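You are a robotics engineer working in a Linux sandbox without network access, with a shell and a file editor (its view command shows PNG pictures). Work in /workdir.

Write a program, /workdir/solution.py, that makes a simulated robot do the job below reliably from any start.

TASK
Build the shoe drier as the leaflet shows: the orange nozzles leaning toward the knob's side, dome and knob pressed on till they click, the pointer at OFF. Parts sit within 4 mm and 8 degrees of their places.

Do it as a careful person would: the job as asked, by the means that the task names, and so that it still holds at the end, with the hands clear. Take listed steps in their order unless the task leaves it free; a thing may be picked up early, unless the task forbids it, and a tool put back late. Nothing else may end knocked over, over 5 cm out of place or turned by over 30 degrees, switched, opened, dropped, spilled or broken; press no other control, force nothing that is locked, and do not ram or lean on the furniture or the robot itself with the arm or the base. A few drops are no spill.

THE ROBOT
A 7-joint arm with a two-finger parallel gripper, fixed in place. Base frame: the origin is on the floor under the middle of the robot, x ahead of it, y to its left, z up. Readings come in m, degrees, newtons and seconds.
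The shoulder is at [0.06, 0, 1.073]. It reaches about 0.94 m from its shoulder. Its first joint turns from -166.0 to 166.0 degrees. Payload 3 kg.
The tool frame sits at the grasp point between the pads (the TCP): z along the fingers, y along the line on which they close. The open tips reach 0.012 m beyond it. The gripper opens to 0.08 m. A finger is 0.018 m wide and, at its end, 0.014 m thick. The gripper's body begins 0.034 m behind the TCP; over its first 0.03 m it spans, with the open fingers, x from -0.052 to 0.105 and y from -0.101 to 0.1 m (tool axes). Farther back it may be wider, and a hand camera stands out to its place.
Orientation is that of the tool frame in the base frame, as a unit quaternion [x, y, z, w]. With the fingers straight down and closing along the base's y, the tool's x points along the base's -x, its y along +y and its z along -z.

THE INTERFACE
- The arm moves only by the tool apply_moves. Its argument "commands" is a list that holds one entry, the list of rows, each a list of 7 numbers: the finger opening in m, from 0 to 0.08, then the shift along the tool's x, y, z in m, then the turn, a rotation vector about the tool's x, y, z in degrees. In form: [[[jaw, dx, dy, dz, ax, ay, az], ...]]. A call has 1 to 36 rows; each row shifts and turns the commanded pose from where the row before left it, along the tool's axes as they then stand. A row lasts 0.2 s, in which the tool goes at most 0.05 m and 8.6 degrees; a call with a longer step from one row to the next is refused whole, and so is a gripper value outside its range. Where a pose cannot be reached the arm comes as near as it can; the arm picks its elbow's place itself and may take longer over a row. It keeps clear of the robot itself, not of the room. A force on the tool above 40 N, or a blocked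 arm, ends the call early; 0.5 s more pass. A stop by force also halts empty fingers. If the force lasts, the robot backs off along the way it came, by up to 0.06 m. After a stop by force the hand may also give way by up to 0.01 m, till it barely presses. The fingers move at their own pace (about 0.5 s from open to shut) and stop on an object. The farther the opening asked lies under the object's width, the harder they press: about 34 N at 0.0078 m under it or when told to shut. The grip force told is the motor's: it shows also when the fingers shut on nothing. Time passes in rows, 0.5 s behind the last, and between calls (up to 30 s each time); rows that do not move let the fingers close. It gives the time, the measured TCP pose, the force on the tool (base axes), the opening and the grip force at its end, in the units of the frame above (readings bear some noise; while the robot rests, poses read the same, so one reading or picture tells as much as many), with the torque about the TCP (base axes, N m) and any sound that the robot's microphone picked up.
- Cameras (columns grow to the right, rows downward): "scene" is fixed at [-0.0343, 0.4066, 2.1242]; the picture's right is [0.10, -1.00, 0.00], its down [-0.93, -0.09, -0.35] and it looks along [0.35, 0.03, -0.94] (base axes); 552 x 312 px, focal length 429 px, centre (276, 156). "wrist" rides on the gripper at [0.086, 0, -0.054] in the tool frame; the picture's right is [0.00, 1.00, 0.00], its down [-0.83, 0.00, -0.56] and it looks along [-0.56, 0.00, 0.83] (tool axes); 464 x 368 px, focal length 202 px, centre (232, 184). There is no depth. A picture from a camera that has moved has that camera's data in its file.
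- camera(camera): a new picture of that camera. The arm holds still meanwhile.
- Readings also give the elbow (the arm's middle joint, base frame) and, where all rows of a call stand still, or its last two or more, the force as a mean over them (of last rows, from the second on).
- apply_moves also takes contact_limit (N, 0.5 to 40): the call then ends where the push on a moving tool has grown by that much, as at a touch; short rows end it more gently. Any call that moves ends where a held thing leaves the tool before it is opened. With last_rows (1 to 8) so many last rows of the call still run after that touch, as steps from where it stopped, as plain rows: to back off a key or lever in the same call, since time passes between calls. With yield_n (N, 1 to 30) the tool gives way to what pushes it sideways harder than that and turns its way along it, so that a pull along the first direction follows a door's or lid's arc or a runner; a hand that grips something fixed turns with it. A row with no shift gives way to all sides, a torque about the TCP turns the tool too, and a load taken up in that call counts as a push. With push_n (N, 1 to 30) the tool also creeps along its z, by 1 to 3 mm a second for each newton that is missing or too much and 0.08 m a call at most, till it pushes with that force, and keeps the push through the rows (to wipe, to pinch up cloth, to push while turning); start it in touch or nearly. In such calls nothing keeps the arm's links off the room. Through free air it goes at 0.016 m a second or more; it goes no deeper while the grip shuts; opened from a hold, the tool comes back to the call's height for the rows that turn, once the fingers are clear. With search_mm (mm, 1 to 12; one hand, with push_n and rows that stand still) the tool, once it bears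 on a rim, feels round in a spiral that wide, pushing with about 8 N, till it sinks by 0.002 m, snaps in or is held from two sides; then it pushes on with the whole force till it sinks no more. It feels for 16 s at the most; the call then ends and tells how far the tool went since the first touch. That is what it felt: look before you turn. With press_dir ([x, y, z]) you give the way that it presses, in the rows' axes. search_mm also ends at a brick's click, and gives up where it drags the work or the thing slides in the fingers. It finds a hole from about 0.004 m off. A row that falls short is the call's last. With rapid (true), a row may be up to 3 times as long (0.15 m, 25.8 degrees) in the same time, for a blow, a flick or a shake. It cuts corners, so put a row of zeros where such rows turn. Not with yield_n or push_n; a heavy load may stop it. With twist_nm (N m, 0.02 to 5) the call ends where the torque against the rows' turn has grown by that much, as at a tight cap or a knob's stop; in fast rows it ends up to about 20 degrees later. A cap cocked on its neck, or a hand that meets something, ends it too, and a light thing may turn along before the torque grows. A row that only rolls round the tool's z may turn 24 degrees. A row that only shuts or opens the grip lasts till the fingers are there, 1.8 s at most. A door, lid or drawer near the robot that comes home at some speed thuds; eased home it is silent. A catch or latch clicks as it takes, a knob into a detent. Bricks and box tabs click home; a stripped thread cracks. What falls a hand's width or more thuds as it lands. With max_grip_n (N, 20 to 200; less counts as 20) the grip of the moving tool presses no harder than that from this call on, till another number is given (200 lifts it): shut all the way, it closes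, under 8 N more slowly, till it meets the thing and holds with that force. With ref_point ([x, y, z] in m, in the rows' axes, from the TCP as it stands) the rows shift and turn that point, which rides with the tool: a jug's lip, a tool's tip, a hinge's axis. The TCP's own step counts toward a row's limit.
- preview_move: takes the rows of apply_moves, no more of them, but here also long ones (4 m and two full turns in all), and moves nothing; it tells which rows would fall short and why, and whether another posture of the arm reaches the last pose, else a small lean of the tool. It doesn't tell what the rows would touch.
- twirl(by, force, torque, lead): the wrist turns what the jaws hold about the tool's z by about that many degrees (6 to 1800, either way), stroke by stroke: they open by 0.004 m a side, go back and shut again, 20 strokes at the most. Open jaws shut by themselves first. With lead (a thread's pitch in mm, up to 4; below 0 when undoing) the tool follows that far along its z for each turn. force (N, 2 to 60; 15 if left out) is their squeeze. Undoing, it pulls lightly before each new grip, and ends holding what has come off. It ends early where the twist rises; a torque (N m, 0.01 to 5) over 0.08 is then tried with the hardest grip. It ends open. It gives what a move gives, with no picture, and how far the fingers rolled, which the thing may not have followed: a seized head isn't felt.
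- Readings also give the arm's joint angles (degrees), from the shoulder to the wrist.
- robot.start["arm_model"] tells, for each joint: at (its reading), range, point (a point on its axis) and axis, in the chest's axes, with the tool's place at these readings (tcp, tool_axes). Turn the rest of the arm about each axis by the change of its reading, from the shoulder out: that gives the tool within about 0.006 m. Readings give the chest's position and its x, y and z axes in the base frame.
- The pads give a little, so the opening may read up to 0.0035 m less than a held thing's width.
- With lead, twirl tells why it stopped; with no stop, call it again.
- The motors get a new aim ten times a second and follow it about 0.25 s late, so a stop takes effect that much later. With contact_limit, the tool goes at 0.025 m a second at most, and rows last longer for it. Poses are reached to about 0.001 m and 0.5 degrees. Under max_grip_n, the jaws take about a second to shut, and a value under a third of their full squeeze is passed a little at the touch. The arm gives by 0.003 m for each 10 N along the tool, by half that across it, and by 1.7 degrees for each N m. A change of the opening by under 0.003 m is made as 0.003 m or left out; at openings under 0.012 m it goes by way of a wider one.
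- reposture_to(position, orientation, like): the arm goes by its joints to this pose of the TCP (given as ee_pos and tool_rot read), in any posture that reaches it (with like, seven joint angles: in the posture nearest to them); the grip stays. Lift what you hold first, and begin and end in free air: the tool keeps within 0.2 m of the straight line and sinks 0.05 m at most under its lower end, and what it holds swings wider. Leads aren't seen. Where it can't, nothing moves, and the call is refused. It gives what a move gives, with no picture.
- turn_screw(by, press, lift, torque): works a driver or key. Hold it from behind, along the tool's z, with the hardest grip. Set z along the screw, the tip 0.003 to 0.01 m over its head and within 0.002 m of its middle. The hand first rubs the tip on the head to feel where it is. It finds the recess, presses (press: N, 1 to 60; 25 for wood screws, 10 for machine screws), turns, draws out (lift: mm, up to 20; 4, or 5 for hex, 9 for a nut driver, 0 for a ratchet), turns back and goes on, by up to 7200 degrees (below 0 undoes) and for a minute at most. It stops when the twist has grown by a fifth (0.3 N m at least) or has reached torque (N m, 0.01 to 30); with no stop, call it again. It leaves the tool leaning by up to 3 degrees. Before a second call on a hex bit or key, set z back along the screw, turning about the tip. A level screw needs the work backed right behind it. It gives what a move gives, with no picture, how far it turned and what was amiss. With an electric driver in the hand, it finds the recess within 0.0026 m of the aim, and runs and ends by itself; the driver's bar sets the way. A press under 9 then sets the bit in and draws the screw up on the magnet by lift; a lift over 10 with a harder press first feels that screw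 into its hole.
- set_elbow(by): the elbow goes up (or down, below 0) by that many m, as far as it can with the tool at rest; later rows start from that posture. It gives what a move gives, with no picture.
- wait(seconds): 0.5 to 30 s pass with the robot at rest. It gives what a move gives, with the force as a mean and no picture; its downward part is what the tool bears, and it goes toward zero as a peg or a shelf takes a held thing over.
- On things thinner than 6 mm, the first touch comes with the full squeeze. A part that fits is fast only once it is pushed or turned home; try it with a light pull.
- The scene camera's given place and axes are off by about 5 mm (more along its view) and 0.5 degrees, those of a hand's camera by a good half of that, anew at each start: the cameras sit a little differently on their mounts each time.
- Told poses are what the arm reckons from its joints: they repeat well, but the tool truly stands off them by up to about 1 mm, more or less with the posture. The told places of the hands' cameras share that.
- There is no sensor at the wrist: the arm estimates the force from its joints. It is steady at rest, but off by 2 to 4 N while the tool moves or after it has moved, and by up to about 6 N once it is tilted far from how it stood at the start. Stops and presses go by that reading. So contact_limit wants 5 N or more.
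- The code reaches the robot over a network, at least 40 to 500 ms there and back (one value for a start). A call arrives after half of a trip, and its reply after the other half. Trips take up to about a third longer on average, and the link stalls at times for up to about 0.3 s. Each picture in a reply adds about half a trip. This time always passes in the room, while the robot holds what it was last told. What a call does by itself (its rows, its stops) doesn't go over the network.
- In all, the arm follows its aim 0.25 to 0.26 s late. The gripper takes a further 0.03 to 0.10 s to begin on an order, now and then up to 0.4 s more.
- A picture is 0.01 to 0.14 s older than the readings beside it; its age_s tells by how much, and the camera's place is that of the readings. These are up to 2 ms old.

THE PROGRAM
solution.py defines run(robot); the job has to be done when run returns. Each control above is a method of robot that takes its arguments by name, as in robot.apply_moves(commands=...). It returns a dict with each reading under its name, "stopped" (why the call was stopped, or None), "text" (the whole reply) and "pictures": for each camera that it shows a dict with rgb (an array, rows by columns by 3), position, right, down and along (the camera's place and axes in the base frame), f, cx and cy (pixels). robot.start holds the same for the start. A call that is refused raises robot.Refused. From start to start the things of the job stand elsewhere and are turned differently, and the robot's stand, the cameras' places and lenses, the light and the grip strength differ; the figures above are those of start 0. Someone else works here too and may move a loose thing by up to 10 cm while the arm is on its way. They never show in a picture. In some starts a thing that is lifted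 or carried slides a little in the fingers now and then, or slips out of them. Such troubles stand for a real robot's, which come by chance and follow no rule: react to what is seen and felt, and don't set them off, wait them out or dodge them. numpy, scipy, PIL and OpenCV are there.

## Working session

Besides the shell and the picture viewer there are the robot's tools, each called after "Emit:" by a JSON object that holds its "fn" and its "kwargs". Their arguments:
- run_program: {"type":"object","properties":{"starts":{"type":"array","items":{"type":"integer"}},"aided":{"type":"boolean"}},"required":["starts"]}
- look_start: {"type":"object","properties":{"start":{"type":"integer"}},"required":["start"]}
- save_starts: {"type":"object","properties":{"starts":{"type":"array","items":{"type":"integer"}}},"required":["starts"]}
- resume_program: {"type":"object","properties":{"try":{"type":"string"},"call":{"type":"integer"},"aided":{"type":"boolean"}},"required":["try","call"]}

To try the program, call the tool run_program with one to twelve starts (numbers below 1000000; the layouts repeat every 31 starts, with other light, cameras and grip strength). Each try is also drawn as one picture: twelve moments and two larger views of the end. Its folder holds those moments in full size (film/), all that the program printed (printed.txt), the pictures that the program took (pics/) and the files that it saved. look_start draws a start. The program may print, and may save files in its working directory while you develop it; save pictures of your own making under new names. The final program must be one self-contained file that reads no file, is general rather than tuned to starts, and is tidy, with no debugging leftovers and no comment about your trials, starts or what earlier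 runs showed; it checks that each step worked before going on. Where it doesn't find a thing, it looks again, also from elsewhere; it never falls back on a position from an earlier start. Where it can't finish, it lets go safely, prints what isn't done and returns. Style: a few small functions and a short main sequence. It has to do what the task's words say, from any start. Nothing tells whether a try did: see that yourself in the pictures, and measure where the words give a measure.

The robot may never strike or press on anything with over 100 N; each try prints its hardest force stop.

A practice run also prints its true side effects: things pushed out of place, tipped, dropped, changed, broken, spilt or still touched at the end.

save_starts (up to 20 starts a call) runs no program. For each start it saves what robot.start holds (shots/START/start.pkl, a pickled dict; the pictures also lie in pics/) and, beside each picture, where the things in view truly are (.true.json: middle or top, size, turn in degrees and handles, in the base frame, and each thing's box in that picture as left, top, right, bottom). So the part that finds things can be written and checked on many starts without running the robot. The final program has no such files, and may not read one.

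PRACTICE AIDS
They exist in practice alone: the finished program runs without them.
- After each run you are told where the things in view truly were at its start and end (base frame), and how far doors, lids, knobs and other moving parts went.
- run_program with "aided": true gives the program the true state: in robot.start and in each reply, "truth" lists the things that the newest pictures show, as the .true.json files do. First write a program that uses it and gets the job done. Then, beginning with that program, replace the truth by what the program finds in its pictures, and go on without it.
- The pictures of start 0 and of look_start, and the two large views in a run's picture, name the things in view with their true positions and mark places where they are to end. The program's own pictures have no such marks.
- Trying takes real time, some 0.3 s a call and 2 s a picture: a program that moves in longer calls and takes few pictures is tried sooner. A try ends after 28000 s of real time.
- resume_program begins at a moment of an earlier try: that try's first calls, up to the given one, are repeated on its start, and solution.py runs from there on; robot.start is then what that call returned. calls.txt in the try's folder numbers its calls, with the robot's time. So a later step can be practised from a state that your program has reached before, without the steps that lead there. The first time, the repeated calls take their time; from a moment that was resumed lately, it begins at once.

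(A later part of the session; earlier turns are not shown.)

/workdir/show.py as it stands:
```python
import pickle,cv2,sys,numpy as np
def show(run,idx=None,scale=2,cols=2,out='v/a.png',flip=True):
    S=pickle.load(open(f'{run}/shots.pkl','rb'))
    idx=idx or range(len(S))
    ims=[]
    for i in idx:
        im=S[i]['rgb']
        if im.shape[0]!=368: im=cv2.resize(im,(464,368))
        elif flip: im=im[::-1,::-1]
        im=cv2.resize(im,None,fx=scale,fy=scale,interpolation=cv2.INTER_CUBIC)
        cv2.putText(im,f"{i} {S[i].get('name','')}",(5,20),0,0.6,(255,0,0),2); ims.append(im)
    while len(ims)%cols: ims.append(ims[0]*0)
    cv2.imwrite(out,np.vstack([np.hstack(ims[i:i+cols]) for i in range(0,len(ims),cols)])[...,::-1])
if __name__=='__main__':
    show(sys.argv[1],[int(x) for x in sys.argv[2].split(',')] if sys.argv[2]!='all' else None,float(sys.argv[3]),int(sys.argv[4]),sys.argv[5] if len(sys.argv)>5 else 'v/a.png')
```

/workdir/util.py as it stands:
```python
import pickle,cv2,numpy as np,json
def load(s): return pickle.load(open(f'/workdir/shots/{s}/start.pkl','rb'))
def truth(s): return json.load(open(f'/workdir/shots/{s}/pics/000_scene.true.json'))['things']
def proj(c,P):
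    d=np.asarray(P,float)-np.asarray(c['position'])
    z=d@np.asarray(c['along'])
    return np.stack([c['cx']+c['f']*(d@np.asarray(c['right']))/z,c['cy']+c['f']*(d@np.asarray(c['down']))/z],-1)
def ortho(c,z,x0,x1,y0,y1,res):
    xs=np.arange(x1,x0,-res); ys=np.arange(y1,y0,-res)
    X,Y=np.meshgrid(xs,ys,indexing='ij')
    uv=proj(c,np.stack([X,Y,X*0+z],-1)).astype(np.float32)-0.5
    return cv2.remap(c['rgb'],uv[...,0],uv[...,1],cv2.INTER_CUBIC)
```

View /workdir/v/a.png

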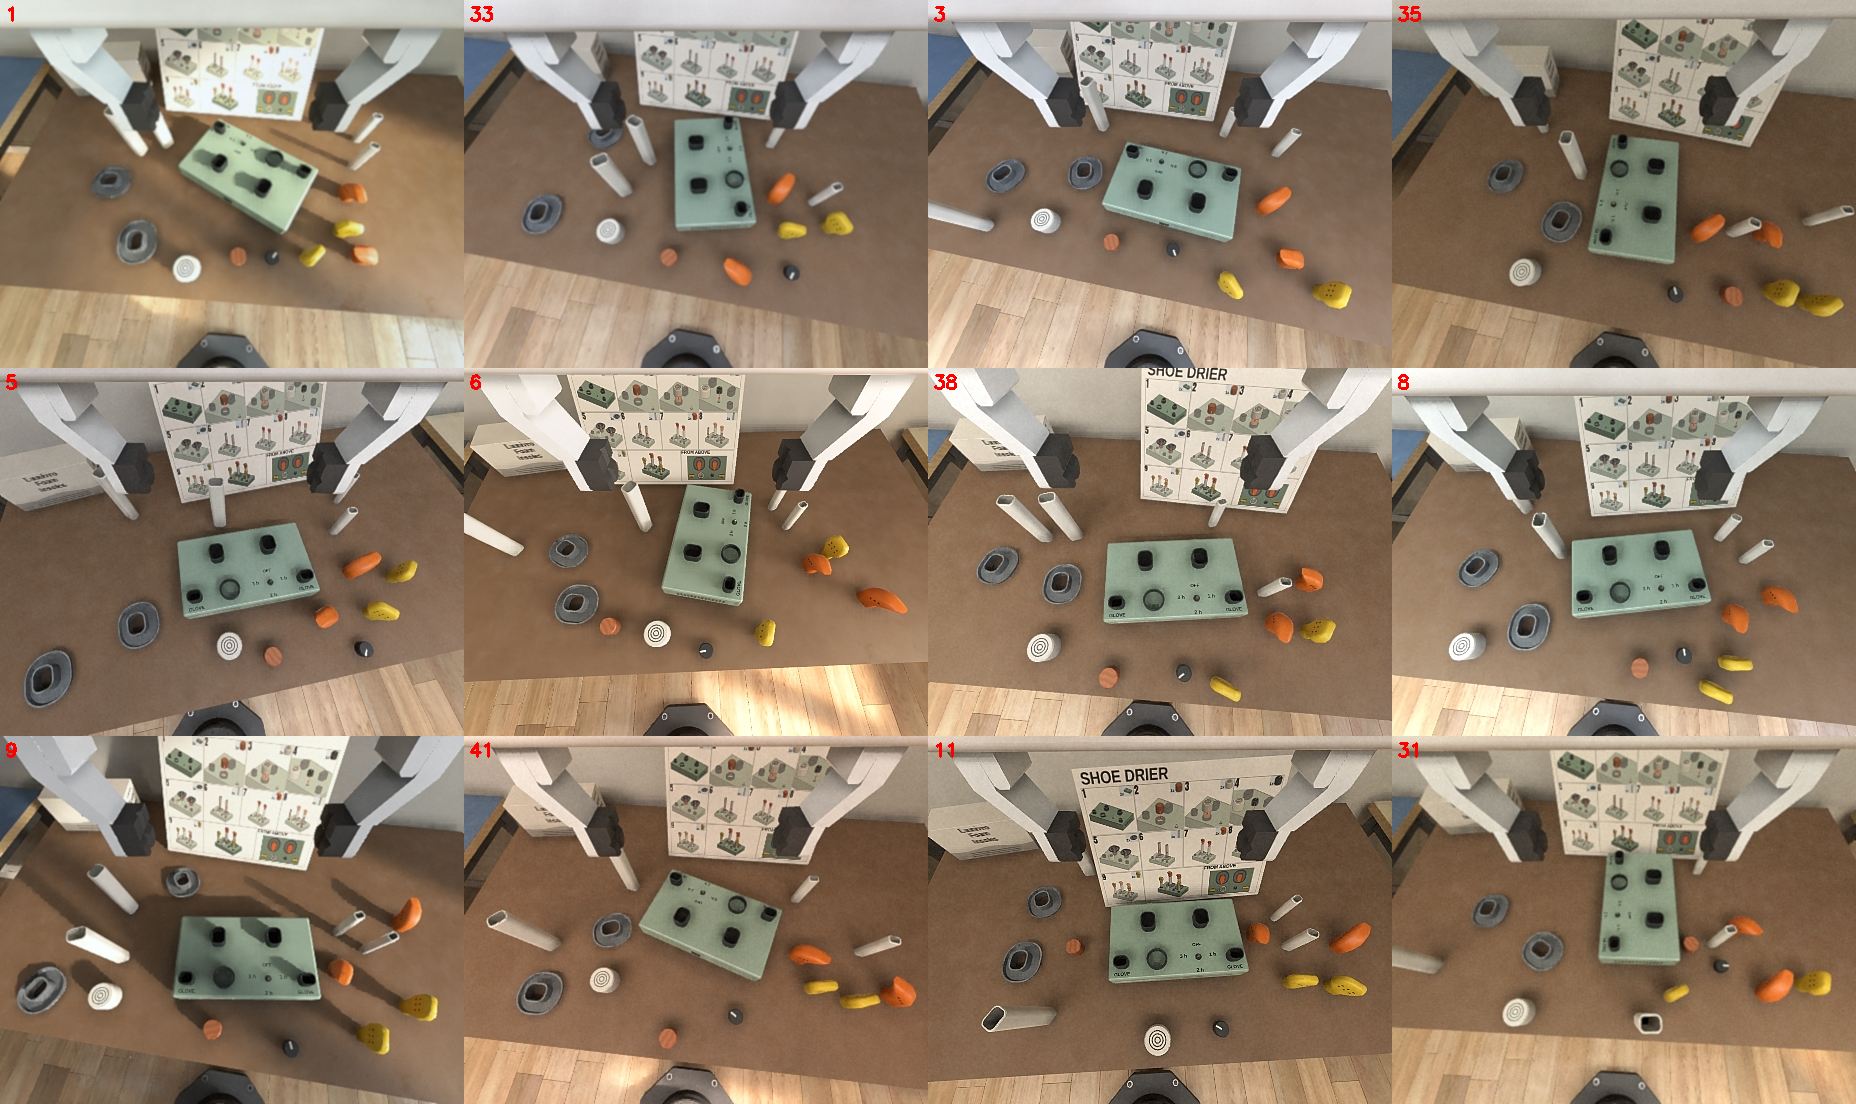

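View /workdir/v/b.png

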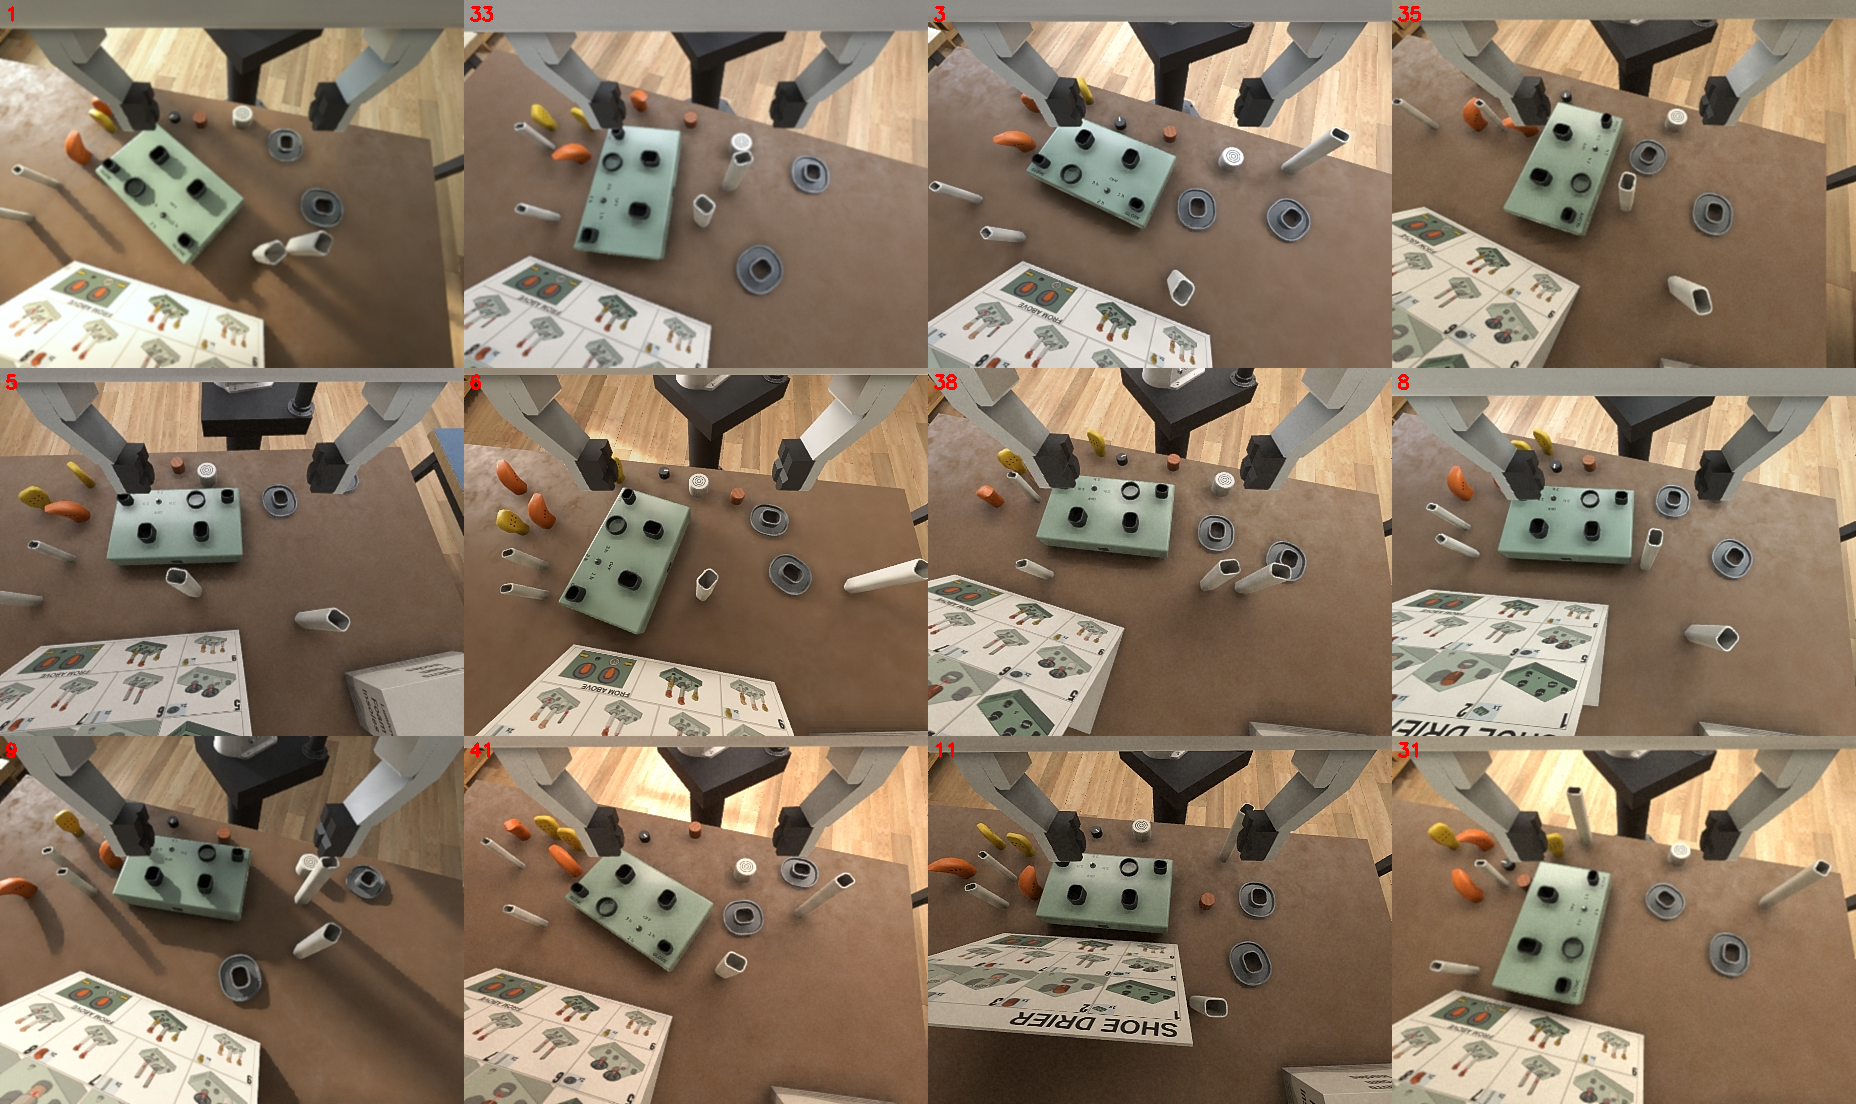

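Emit:
{"fn": "run_program", "kwargs": {"starts": [12,13,14,15,16,17,18,19,20,21], "aided": true}}

```text
start 12: the program ran to its end; ended at 41 s after 28 calls; force stops 0; side effects: none; picture: runs/012_start12/film.png
truly, at the start (base frame, m): drier base middle [0.496, 0.525, 0.779], turned -44.0 degrees; cedar plug middle [0.359, 0.44, 0.755], turned 148.0 degrees; drip collar middle [0.579, 0.708, 0.751], turned 22.0 degrees; long air duct middle [0.317, 0.622, 0.82], turned 141.0 degrees; shoe nozzle middle [0.699, 0.363, 0.771], turned 60.0 degrees; short air duct middle [0.71, 0.479, 0.79], turned -80.0 degrees; glove nozzle middle [0.677, 0.261, 0.775], turned -139.0 degrees; drip collar middle [0.207, 0.773, 0.751], turned -80.0 degrees; long air duct middle [0.336, 0.688, 0.82], turned -170.0 degrees; shoe nozzle middle [0.743, 0.159, 0.771], turned -100.0 degrees; short air duct middle [0.772, 0.28, 0.79], turned -49.0 degrees; glove nozzle middle [0.653, 0.126, 0.775], turned 180.0 degrees; vent dome middle [0.184, 0.622, 0.758], turned 52.0 degrees; timer knob middle [0.468, 0.326, 0.75], turned -150.0 degrees
truly, at the end (base frame, m): drier base middle [0.496, 0.525, 0.779], turned -44.0 degrees; cedar plug middle [0.359, 0.44, 0.755], turned 148.0 degrees; drip collar middle [0.579, 0.708, 0.751], turned 22.0 degrees; long air duct middle [0.317, 0.622, 0.82], turned 141.0 degrees; shoe nozzle middle [0.699, 0.363, 0.771], turned 60.0 degrees; short air duct middle [0.71, 0.479, 0.79], turned -80.0 degrees; glove nozzle middle [0.677, 0.261, 0.775], turned -139.0 degrees; drip collar middle [0.207, 0.773, 0.751], turned -80.0 degrees; long air duct middle [0.336, 0.688, 0.82], turned -170.0 degrees; shoe nozzle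 middle [0.743, 0.159, 0.771], turned -100.0 degrees; short air duct middle [0.772, 0.28, 0.79], turned -49.0 degrees; glove nozzle middle [0.653, 0.126, 0.775], turned 180.0 degrees; vent dome middle [0.184, 0.622, 0.758], turned 52.0 degrees; timer knob middle [0.468, 0.326, 0.75], turned -150.0 degrees; shoe drier leaflet middle [0.795, 0.769, 0.873], turned -45.0 degrees

start 13: the program ran to its end; ended at 54 s after 28 calls; force stops 0; side effects: none; picture: runs/012_start13/film.png
truly, at the start (base frame, m): drier base middle [0.553, 0.526, 0.779], turned 33.0 degrees; cedar plug middle [0.381, 0.374, 0.755], turned -99.0 degrees; drip collar middle [0.417, 0.718, 0.751], turned -46.0 degrees; long air duct middle [0.344, 0.428, 0.82], turned -168.0 degrees; shoe nozzle middle [0.676, 0.328, 0.771], turned 161.0 degrees; short air duct middle [0.698, 0.41, 0.79], turned -43.0 degrees; glove nozzle middle [0.58, 0.226, 0.775], turned -55.0 degrees; drip collar middle [0.178, 0.68, 0.751], turned 36.0 degrees; long air duct middle [0.344, 0.801, 0.82], turned -47.0 degrees; shoe nozzle middle [0.748, 0.228, 0.771], turned 73.0 degrees; short air duct middle [0.744, 0.384, 0.79], turned -47.0 degrees; glove nozzle middle [0.522, 0.193, 0.775], turned -167.0 degrees; vent dome middle [0.215, 0.553, 0.758], turned 109.0 degrees; timer knob middle [0.463, 0.313, 0.75], turned 49.0 degrees
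truly, at the end (base frame, m): drier base middle [0.553, 0.526, 0.779], turned 33.0 degrees; cedar plug middle [0.381, 0.374, 0.755], turned -99.0 degrees; long air duct middle [0.344, 0.428, 0.82], turned -168.0 degrees; shoe nozzle middle [0.676, 0.328, 0.771], turned 161.0 degrees; short air duct middle [0.698, 0.41, 0.79], turned -43.0 degrees; glove nozzle middle [0.58, 0.226, 0.775], turned -55.0 degrees; drip collar middle [0.178, 0.68, 0.751], turned 36.0 degrees; long air duct middle [0.344, 0.801, 0.82], turned -47.0 degrees; shoe nozzle middle [0.748, 0.228, 0.771], turned 73.0 degrees; short air duct middle [0.744, 0.384, 0.79], turned -47.0 degrees; glove nozzle middle [0.522, 0.193, 0.775], turned -167.0 degrees; vent dome middle [0.215, 0.553, 0.758], turned 109.0 degrees; timer knob middle [0.463, 0.313, 0.75], turned 49.0 degrees; shoe drier leaflet middle [0.724, 0.824, 0.873], turned -49.0 degrees

start 14: the program ran to its end; ended at 49 s after 28 calls; force stops 0; side effects: none; picture: runs/012_start14/film.png
truly, at the start (base frame, m): drier base middle [0.447, 0.503, 0.779], turned -44.0 degrees; cedar plug middle [0.345, 0.413, 0.755], turned -102.0 degrees; drip collar middle [0.212, 0.665, 0.751], turned -167.0 degrees; long air duct middle [0.577, 0.558, 0.82], turned 34.0 degrees; shoe nozzle middle [0.633, 0.318, 0.771], turned -160.0 degrees; short air duct middle [0.692, 0.347, 0.79], turned -46.0 degrees; glove nozzle middle [0.547, 0.304, 0.775], turned 169.0 degrees; drip collar middle [0.382, 0.772, 0.751], turned 119.0 degrees; long air duct middle [0.252, 0.826, 0.82], turned -139.0 degrees; shoe nozzle middle [0.686, 0.205, 0.771], turned -159.0 degrees; short air duct middle [0.759, 0.384, 0.79],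 turned -6.0 degrees; glove nozzle middle [0.615, 0.061, 0.775], turned 142.0 degrees; vent dome middle [0.257, 0.493, 0.758], turned -48.0 degrees; timer knob middle [0.507, 0.258, 0.75], turned 40.0 degrees
truly, at the end (base frame, m): drier base middle [0.447, 0.503, 0.779], turned -44.0 degrees; cedar plug middle [0.345, 0.413, 0.755], turned -102.0 degrees; drip collar middle [0.212, 0.665, 0.751], turned -167.0 degrees; long air duct middle [0.577, 0.558, 0.82], turned 34.0 degrees; shoe nozzle middle [0.633, 0.318, 0.771], turned -160.0 degrees; short air duct middle [0.692, 0.347, 0.79], turned -46.0 degrees; glove nozzle middle [0.547, 0.304, 0.775], turned 169.0 degrees; drip collar middle [0.382, 0.772, 0.751], turned 119.0 degrees; long air duct middle [0.252, 0.826, 0.82], turned -139.0 degrees; shoe nozzle middle [0.686, 0.205, 0.771], turned -159.0 degrees; short air duct middle [0.759, 0.384, 0.79], turned -6.0 degrees; glove nozzle middle [0.615, 0.061, 0.775], turned 142.0 degrees; vent dome middle [0.257, 0.493, 0.758], turned -48.0 degrees; timer knob middle [0.507, 0.258, 0.75], turned 40.0 degrees; shoe drier leaflet middle [0.737, 0.687, 0.873], turned -46.0 degrees

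start 15: the program ran to its end; ended at 41 s after 28 calls; force stops 0; side effects: none; picture: runs/012_start15/film.png
truly, at the start (base frame, m): drier base middle [0.234, 0.574, 0.779], turned -3.0 degrees; cedar plug middle [0.134, 0.436, 0.755], turned 101.0 degrees; drip collar middle [-0.175, 0.676, 0.751], turned 9.0 degrees; long air duct middle [-0.022, 0.773, 0.82], turned 3.0 degrees; shoe nozzle middle [0.468, 0.587, 0.771], turned 62.0 degrees; short air duct middle [0.494, 0.677, 0.79], turned -30.0 degrees; glove nozzle middle [0.46, 0.481, 0.775], turned -3.0 degrees; drip collar middle [-0.004, 0.549, 0.751], turned -3.0 degrees; long air duct middle [0.258, 0.729, 0.82], turned -173.0 degrees; shoe nozzle middle [0.6, 0.567, 0.771], turned 139.0 degrees; short air duct middle [0.555, 0.664, 0.79], turned -8.0 degrees; glove nozzle middle [0.527, 0.476, 0.775], turned 105.0 degrees; vent dome middle [0.047, 0.42, 0.758], turned -102.0 degrees; timer knob middle [0.313, 0.395, 0.75], turned 67.0 degrees
truly, at the end (base frame, m): drier base middle [0.234, 0.574, 0.779], turned -3.0 degrees; cedar plug middle [0.134, 0.436, 0.755], turned 101.0 degrees; shoe nozzle middle [0.468, 0.587, 0.771], turned 62.0 degrees; short air duct middle [0.494, 0.677, 0.79], turned -30.0 degrees; glove nozzle middle [0.46, 0.481, 0.775], turned -3.0 degrees; drip collar middle [-0.004, 0.549, 0.751], turned -3.0 degrees; long air duct middle [0.258, 0.729, 0.82], turned -173.0 degrees; shoe nozzle middle [0.6, 0.567, 0.771], turned 139.0 degrees; short air duct middle [0.555, 0.664, 0.79], turned -8.0 degrees; glove nozzle middle [0.527, 0.476, 0.775], turned 105.0 degrees; vent dome middle [0.047, 0.42, 0.758], turned -102.0 degrees; timer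 knob middle [0.313, 0.395, 0.75], turned 67.0 degrees; shoe drier leaflet middle [0.286, 0.94, 0.873], turned -4.0 degrees

start 16: the program ran to its end; ended at 42 s after 28 calls; force stops 0; side effects: none; picture: runs/012_start16/film.png
truly, at the start (base frame, m): drier base middle [0.32, 0.506, 0.779], turned 132.0 degrees; cedar plug middle [0.105, 0.387, 0.755], turned -43.0 degrees; drip collar middle [0.094, 0.648, 0.751], turned -51.0 degrees; long air duct middle [0.329, 0.733, 0.82], turned 47.0 degrees; shoe nozzle middle [0.291, 0.293, 0.771], turned -143.0 degrees; short air duct middle [0.519, 0.437, 0.79], turned -48.0 degrees; glove nozzle middle [0.408, 0.224, 0.775], turned 64.0 degrees; drip collar middle [-0.043, 0.801, 0.751], turned -72.0 degrees; long air duct middle [0.221, 0.829, 0.82], turned -100.0 degrees; shoe nozzle middle [0.507, 0.195, 0.771], turned -97.0 degrees; short air duct middle [0.417, 0.306, 0.79], turned -12.0 degrees; glove nozzle middle [0.428, 0.108, 0.775], turned 56.0 degrees; vent dome middle [0.002, 0.492, 0.758], turned 110.0 degrees; timer knob middle [0.202, 0.351, 0.75], turned -100.0 degrees
truly, at the end (base frame, m): drier base middle [0.32, 0.506, 0.779], turned 132.0 degrees; cedar plug middle [0.105, 0.387, 0.755], turned -43.0 degrees; drip collar middle [0.094, 0.648, 0.751], turned -51.0 degrees; long air duct middle [0.329, 0.733, 0.82], turned 47.0 degrees; shoe nozzle middle [0.291, 0.293, 0.771], turned -143.0 degrees; short air duct middle [0.519, 0.437, 0.79], turned -48.0 degrees; glove nozzle middle [0.408, 0.224, 0.775], turned 64.0 degrees; drip collar middle [-0.043, 0.801, 0.751], turned -72.0 degrees; long air duct middle [0.221, 0.829, 0.82], turned -100.0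 degrees; shoe nozzle middle [0.507, 0.195, 0.771], turned -97.0 degrees; short air duct middle [0.417, 0.306, 0.79], turned -12.0 degrees; glove nozzle middle [0.428, 0.108, 0.775], turned 56.0 degrees; vent dome middle [0.002, 0.492, 0.758], turned 110.0 degrees; timer knob middle [0.202, 0.351, 0.75], turned -100.0 degrees; shoe drier leaflet middle [0.624, 0.604, 0.873], turned -33.0 degrees

start 17: the program ran to its end; ended at 38 s after 28 calls; force stops 0; side effects: none; picture: runs/012_start17/film.png
truly, at the start (base frame, m): drier base middle [0.387, 0.516, 0.779], turned -48.0 degrees; cedar plug middle [0.23, 0.452, 0.755], turned 33.0 degrees; drip collar middle [0.216, 0.675, 0.751], turned -40.0 degrees; long air duct middle [0.227, 0.806, 0.82], turned -68.0 degrees; shoe nozzle middle [0.604, 0.266, 0.771], turned -143.0 degrees; short air duct middle [0.602, 0.425, 0.79], turned -43.0 degrees; glove nozzle middle [0.387, 0.157, 0.775], turned 45.0 degrees; drip collar middle [0.094, 0.773, 0.751], turned -7.0 degrees; long air duct middle [0.044, 0.619, 0.82], turned 76.0 degrees; shoe nozzle middle [0.684, 0.221, 0.771], turned 4.0 degrees; short air duct middle [0.54, 0.31, 0.79], turned -83.0 degrees; glove nozzle middle [0.546, 0.103, 0.775], turned -149.0 degrees; vent dome middle [0.099, 0.527, 0.758], turned 28.0 degrees; timer knob middle [0.305, 0.254, 0.75], turned 74.0 degrees
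truly, at the end (base frame, m): drier base middle [0.387, 0.516, 0.779], turned -48.0 degrees; cedar plug middle [0.23, 0.452, 0.755], turned 33.0 degrees; drip collar middle [0.216, 0.675, 0.751], turned -40.0 degrees; long air duct middle [0.227, 0.806, 0.82], turned -68.0 degrees; shoe nozzle middle [0.604, 0.266, 0.771], turned -143.0 degrees; short air duct middle [0.602, 0.425, 0.79], turned -43.0 degrees; glove nozzle middle [0.387, 0.157, 0.775], turned 45.0 degrees; drip collar middle [0.094, 0.773, 0.751], turned -7.0 degrees; long air duct middle [0.044, 0.619, 0.82], turned 76.0 degrees; shoe nozzle middle [0.684, 0.221, 0.771], turned 4.0 degrees; short air duct middle [0.54, 0.31, 0.79], turned -83.0 degrees; glove nozzle middle [0.546, 0.103, 0.775], turned -149.0 degrees; vent dome middle [0.099, 0.527, 0.758], turned 28.0 degrees; timer knob middle [0.305, 0.254, 0.75], turned 74.0 degrees; shoe drier leaflet middle [0.634, 0.682, 0.873], turned -48.0 degrees

start 18: the program ran to its end; ended at 36 s after 28 calls; force stops 0; side effects: none; picture: runs/012_start18/film.png
truly, at the start (base frame, m): drier base middle [0.388, 0.493, 0.779], turned -45.0 degrees; cedar plug middle [0.318, 0.379, 0.755], turned -28.0 degrees; drip collar middle [0.181, 0.658, 0.751], turned -40.0 degrees; long air duct middle [0.263, 0.837, 0.82], turned 69.0 degrees; shoe nozzle middle [0.458, 0.276, 0.771], turned -135.0 degrees; short air duct middle [0.611, 0.571, 0.79], turned -26.0 degrees; glove nozzle middle [0.366, 0.278, 0.775], turned -81.0 degrees; drip collar middle [0.122, 0.809, 0.751], turned -136.0 degrees; long air duct middle [0.29, 0.77, 0.82], turned 27.0 degrees; shoe nozzle middle [0.571, 0.258, 0.771], turned 12.0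 degrees; short air duct middle [0.657, 0.512, 0.79], turned -29.0 degrees; glove nozzle middle [0.616, 0.148, 0.775], turned 128.0 degrees; vent dome middle [0.184, 0.468, 0.758], turned 126.0 degrees; timer knob middle [0.227, 0.381, 0.75], turned -42.0 degrees
truly, at the end (base frame, m): drier base middle [0.388, 0.493, 0.779], turned -45.0 degrees; cedar plug middle [0.318, 0.379, 0.755], turned -28.0 degrees; drip collar middle [0.181, 0.658, 0.751], turned -40.0 degrees; long air duct middle [0.263, 0.837, 0.82], turned 69.0 degrees; shoe nozzle middle [0.458, 0.276, 0.771], turned -135.0 degrees; short air duct middle [0.611, 0.571, 0.79], turned -26.0 degrees; glove nozzle middle [0.366, 0.278, 0.775], turned -81.0 degrees; drip collar middle [0.122, 0.809, 0.751], turned -136.0 degrees; long air duct middle [0.29, 0.77, 0.82], turned 27.0 degrees; shoe nozzle middle [0.571, 0.258, 0.771], turned 12.0 degrees; short air duct middle [0.657, 0.512, 0.79], turned -29.0 degrees; glove nozzle middle [0.616, 0.148, 0.775], turned 128.0 degrees; vent dome middle [0.184, 0.468, 0.758], turned 126.0 degrees; timer knob middle [0.227, 0.381, 0.75], turned -42.0 degrees; shoe drier leaflet middle [0.71, 0.695, 0.873], turned -42.0 degrees

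start 19: the program ran to its end; ended at 41 s after 28 calls; force stops 0; side effects: none; picture: runs/012_start19/film.png
truly, at the start (base frame, m): drier base middle [0.518, 0.493, 0.779], turned 136.0 degrees; cedar plug middle [0.202, 0.553, 0.755], turned -33.0 degrees; drip collar middle [0.318, 0.643, 0.751], turned -44.0 degrees; long air duct middle [0.39, 0.75, 0.82], turned -147.0 degrees; shoe nozzle middle [0.678, 0.312, 0.771], turned -35.0 degrees; short air duct middle [0.72, 0.28, 0.79], turned -39.0 degrees; glove nozzle middle [0.503, 0.251, 0.775], turned -16.0 degrees; drip collar middle [0.124, 0.668, 0.751], turned -50.0 degrees; long air duct middle [0.313, 0.754, 0.82], turned 141.0 degrees; shoe nozzle middle [0.742, 0.212, 0.771], turned -22.0 degrees; short air duct middle [0.817, 0.28, 0.79], turned -71.0 degrees; glove nozzle middle [0.557, 0.19, 0.775], turned -169.0 degrees; vent dome middle [0.357, 0.459, 0.758], turned 44.0 degrees; timer knob middle [0.394, 0.379, 0.75], turned 153.0 degrees
truly, at the end (base frame, m): drier base middle [0.518, 0.493, 0.779], turned 136.0 degrees; cedar plug middle [0.202, 0.553, 0.755], turned -33.0 degrees; drip collar middle [0.318, 0.643, 0.751], turned -44.0 degrees; long air duct middle [0.39, 0.75, 0.82], turned -147.0 degrees; shoe nozzle middle [0.678, 0.312, 0.771], turned -35.0 degrees; short air duct middle [0.72, 0.28, 0.79], turned -39.0 degrees; glove nozzle middle [0.503, 0.251, 0.775], turned -16.0 degrees; drip collar middle [0.124, 0.668, 0.751], turned -50.0 degrees; long air duct middle [0.313, 0.754, 0.82], turned 141.0 degrees; shoe nozzle middle [0.742, 0.212, 0.771], turned -22.0 degrees; short air duct middle [0.817, 0.28, 0.79], turned -71.0 degrees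; glove nozzle middle [0.557, 0.19, 0.775], turned -169.0 degrees; vent dome middle [0.357, 0.459, 0.758], turned 44.0 degrees; timer knob middle [0.394, 0.379, 0.75], turned 153.0 degrees; shoe drier leaflet middle [0.741, 0.702, 0.873], turned -58.0 degrees

start 20: the program ran to its end; ended at 45 s after 28 calls; force stops 0; side effects: none; picture: runs/012_start20/film.png
truly, at the start (base frame, m): drier base middle [0.503, 0.441, 0.779], turned 37.0 degrees; cedar plug middle [0.35, 0.308, 0.755], turned 121.0 degrees; drip collar middle [0.338, 0.566, 0.751], turned -154.0 degrees; long air duct middle [0.333, 0.736, 0.82], turned -4.0 degrees; shoe nozzle middle [0.567, 0.128, 0.771], turned 144.0 degrees; short air duct middle [0.641, 0.195, 0.79], turned -61.0 degrees; glove nozzle middle [0.531, 0.222, 0.775], turned -2.0 degrees; drip collar middle [0.16, 0.762, 0.751], turned 89.0 degrees; long air duct middle [0.471, 0.696, 0.82], turned -45.0 degrees; shoe nozzle middle [0.702, 0.105, 0.771], turned 72.0 degrees; short air duct middle [0.747, 0.217, 0.79], turned -17.0 degrees; glove nozzle middle [0.627, 0.047, 0.775], turned 112.0 degrees; vent dome middle [0.255, 0.429, 0.758], turned 150.0 degrees; timer knob middle [0.424, 0.209, 0.75], turned 19.0 degrees
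truly, at the end (base frame, m): drier base middle [0.503, 0.441, 0.779], turned 37.0 degrees; cedar plug middle [0.35, 0.308, 0.755], turned 121.0 degrees; drip collar middle [0.338, 0.566, 0.751], turned -154.0 degrees; long air duct middle [0.333, 0.736, 0.82], turned -4.0 degrees; shoe nozzle middle [0.567, 0.128, 0.771], turned 144.0 degrees; short air duct middle [0.641, 0.195, 0.79], turned -61.0 degrees; glove nozzle middle [0.531, 0.222, 0.775], turned -2.0 degrees; drip collar middle [0.16, 0.762, 0.751], turned 89.0 degrees; long air duct middle [0.471, 0.696, 0.82], turned -45.0 degrees; shoe nozzle middle [0.702, 0.105, 0.771], turned 72.0 degrees; short air duct middle [0.747, 0.217, 0.79], turned -17.0 degrees; glove nozzle middle [0.627, 0.047, 0.775], turned 112.0 degrees; timer knob middle [0.424, 0.209, 0.75], turned 19.0 degrees; shoe drier leaflet middle [0.701, 0.68, 0.873], turned -39.0 degrees

start 21: the program ran to its end; ended at 42 s after 28 calls; force stops 0; side effects: none; picture: runs/012_start21/film.png
truly, at the start (base frame, m): drier base middle [0.456, 0.431, 0.779], turned -142.0 degrees; cedar plug middle [0.221, 0.328, 0.755], turned 15.0 degrees; drip collar middle [0.259, 0.607, 0.751], turned 63.0 degrees; long air duct middle [0.052, 0.646, 0.82], turned -160.0 degrees; shoe nozzle middle [0.647, 0.307, 0.771], turned 125.0 degrees; short air duct middle [0.7, 0.246, 0.79], turned -64.0 degrees; glove nozzle middle [0.532, 0.194, 0.775], turned 67.0 degrees; drip collar middle [0.228, 0.456, 0.751], turned 38.0 degrees; long air duct middle [0.349, 0.707, 0.82], turned -53.0 degrees; shoe nozzle middle [0.678, 0.083, 0.771], turned 149.0 degrees; short air duct middle [0.745, 0.303, 0.79], turned -72.0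 degrees; glove nozzle middle [0.666, 0.213, 0.775], turned 149.0 degrees; vent dome middle [0.362, 0.235, 0.758], turned -34.0 degrees; timer knob middle [0.446, 0.219, 0.75], turned 140.0 degrees
truly, at the end (base frame, m): drier base middle [0.456, 0.431, 0.779], turned -142.0 degrees; cedar plug middle [0.221, 0.328, 0.755], turned 15.0 degrees; drip collar middle [0.259, 0.607, 0.751], turned 63.0 degrees; long air duct middle [0.052, 0.646, 0.82], turned -160.0 degrees; shoe nozzle middle [0.647, 0.307, 0.771], turned 125.0 degrees; short air duct middle [0.7, 0.246, 0.79], turned -64.0 degrees; glove nozzle middle [0.532, 0.194, 0.775], turned 67.0 degrees; drip collar middle [0.228, 0.456, 0.751], turned 38.0 degrees; long air duct middle [0.349, 0.707, 0.82], turned -53.0 degrees; shoe nozzle middle [0.678, 0.083, 0.771], turned 149.0 degrees; short air duct middle [0.745, 0.303, 0.79], turned -72.0 degrees; glove nozzle middle [0.666, 0.213, 0.775], turned 149.0 degrees; vent dome middle [0.362, 0.235, 0.758], turned -34.0 degrees; timer knob middle [0.446, 0.219, 0.75], turned 140.0 degrees; shoe drier leaflet middle [0.759, 0.527, 0.873], turned -46.0 degrees
```

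```bash
cd /workdir; python - <<'E'
import pickle,cv2,numpy as np
S=pickle.load(open('runs/009_start26/shots.pkl','rb'))
print([(i,s['name'],round(s['w'],4)) for i,s in enumerate(S)])
E
python show.py runs/009_start26 0,1,2,13,14,21,22,29,30 1.3 3
```

```text
[(0, 'plug open', 0.0551), (1, 'plug shut', 0.0349), (2, 'plug above', 0.0349), (3, 'plug in', 0.0349), (4, 'plug done', 0.0551), (5, 'dome open', 0.07), (6, 'dome shut', 0.0), (7, 'dome above', 0.0), (8, 'dome in', 0.0), (9, 'dome done', 0.0698), (10, 'knob open', 0.0499), (11, 'knob shut', 0.0286), (12, 'knob above', 0.0286), (13, 'knob in', 0.0286), (14, 'knob done', 0.0497), (15, 'collar open', 0.0554), (16, 'collar shut', 0.0398), (17, 'collar above', 0.0398), (18, 'collar in', 0.0398), (19, 'collar done', 0.0556), (20, 'long open', 0.0497), (21, 'long shut', 0.0259), (22, 'long above', 0.0259), (23, 'long in', 0.0259), (24, 'long done', 0.05), (25, 'shoe open', 0.0551), (26, 'shoe shut', 0.0342), (27, 'shoe above', 0.0342), (28, 'shoe in', 0.0342), (29, 'shoe done', 0.0553), (30, 'short open', 0.0401), (31, 'short shut', 0.018), (32, 'short above', 0.018), (33, 'short in', 0.018), (34, 'short done', 0.04), (35, 'glove open', 0.045), (36, 'glove shut', 0.0203), (37, 'glove above', 0.0203), (38, 'glove in', 0.0203), (39, 'glove done', 0.0454), (40, 'end', 0.0454)]
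```

View /workdir/v/a.png

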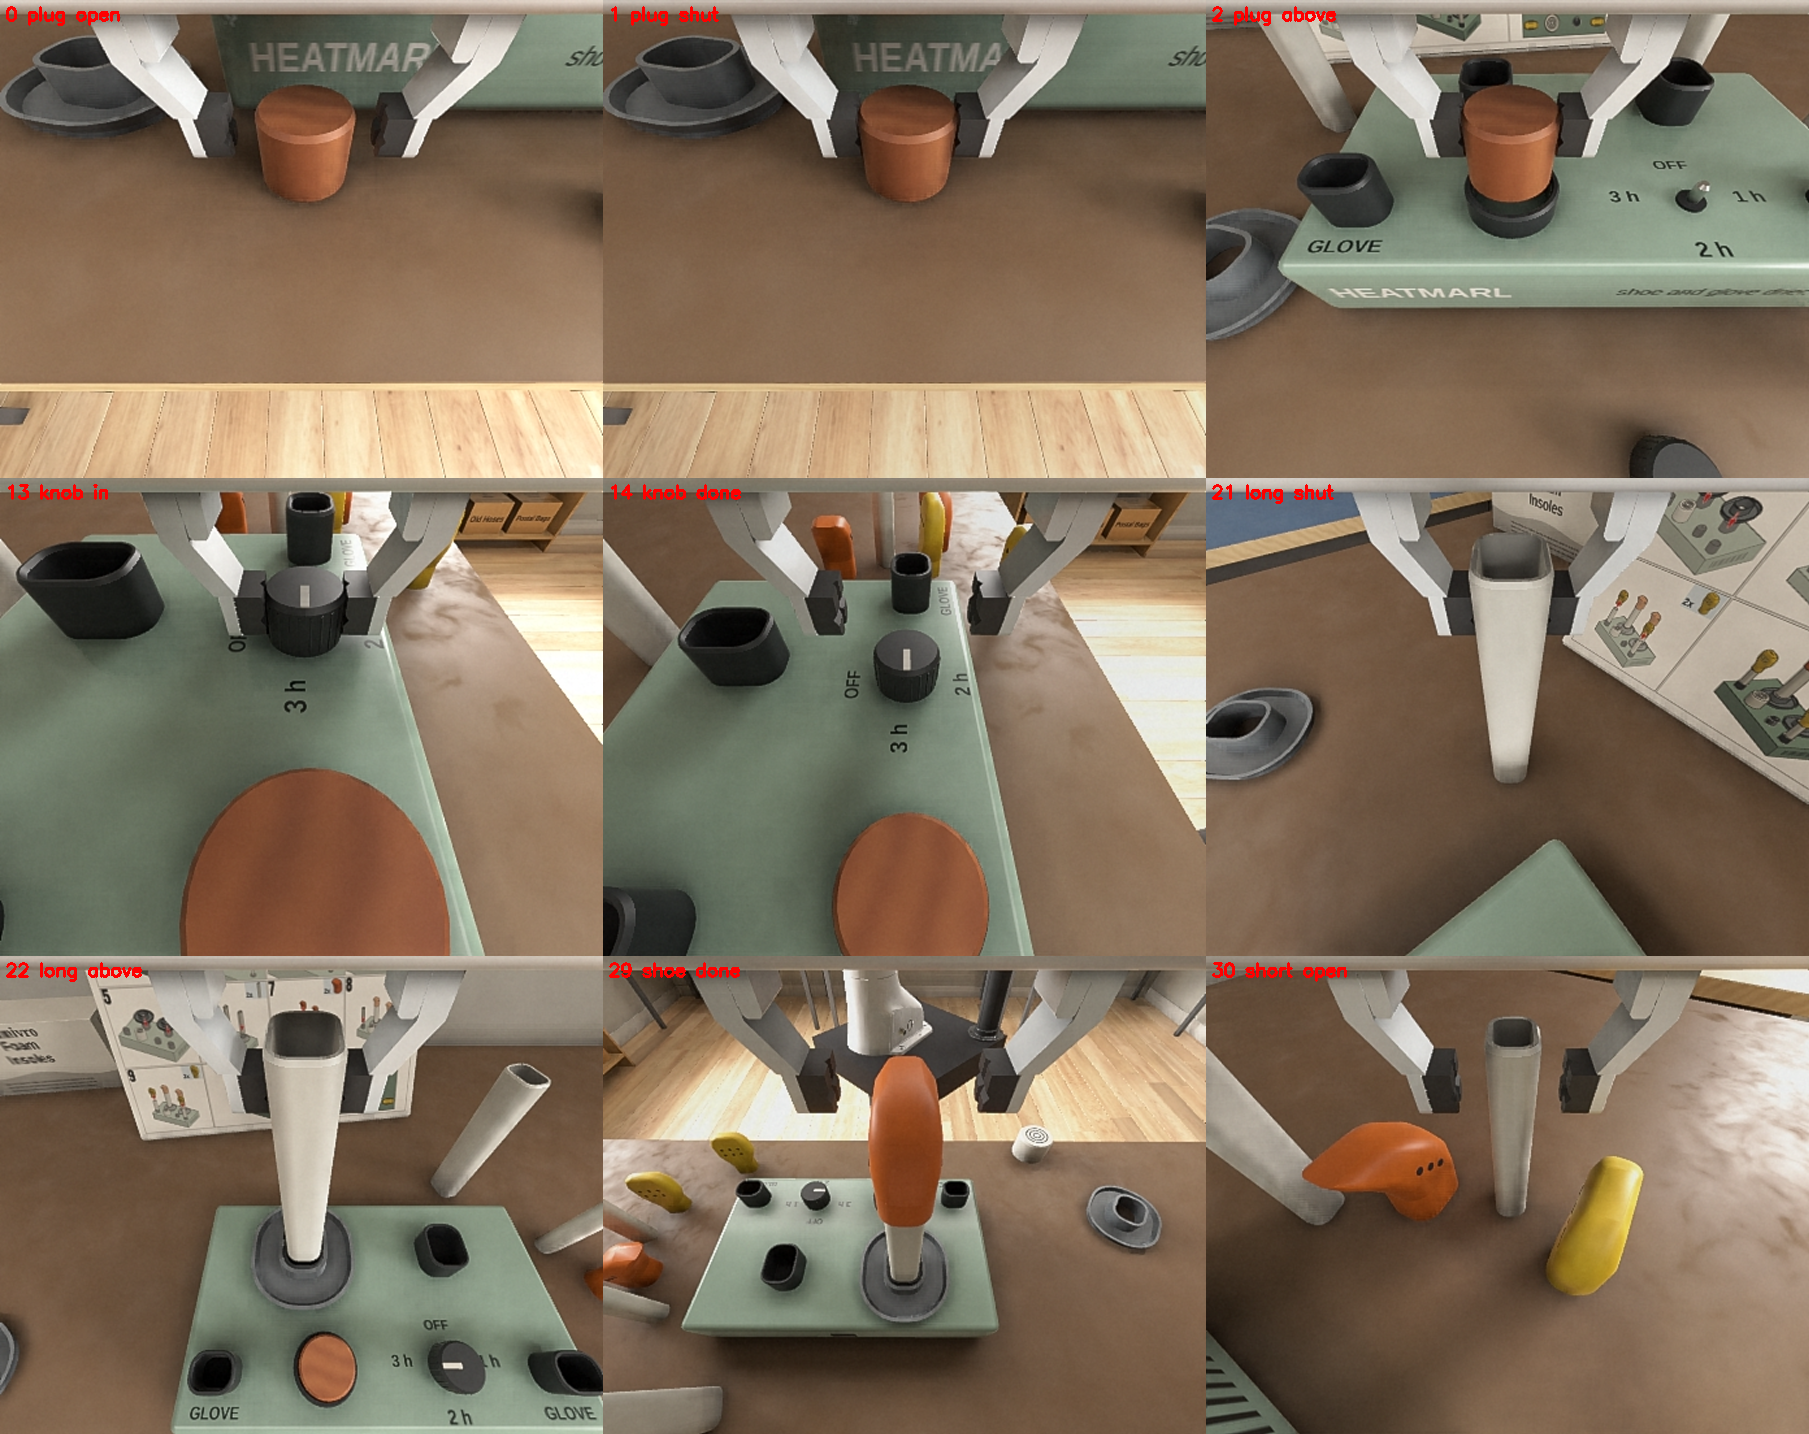

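```bash
cd /workdir; python - <<'E'
import pickle,cv2,numpy as np
S=pickle.load(open('runs/009_start26/shots.pkl','rb'))
c=S[0]
im=cv2.resize(c['rgb'][::-1,::-1][:140,40:240],None,fx=5,fy=5,interpolation=cv2.INTER_CUBIC)
R=c['R'];p=c['p']
from util import proj
print(R.T@(np.array(c['position'])-p),c['f'])
w=c['w']/2
def px(P): 
    uv=proj(c,p+R@np.array(P)); return tuple(int(round(v)) for v in ((464-uv[0]-40)*5,(368-uv[1])*5))
for x,col in ((.009,(0,255,0)),):
  for y in range(0,50,5):
    for z in range(-45,16,5):
        cv2.circle(im,px([x,w+y/1000,z/1000]),3 if (y==0 or z==0) else 2,col if y%10==0 and z%10==0 else (255,0,0),-1)
cv2.imwrite('v/a.png',im[...,::-1])
E
```

```text
[ 0.08654987  0.00084853 -0.0533    ] 202.1
```

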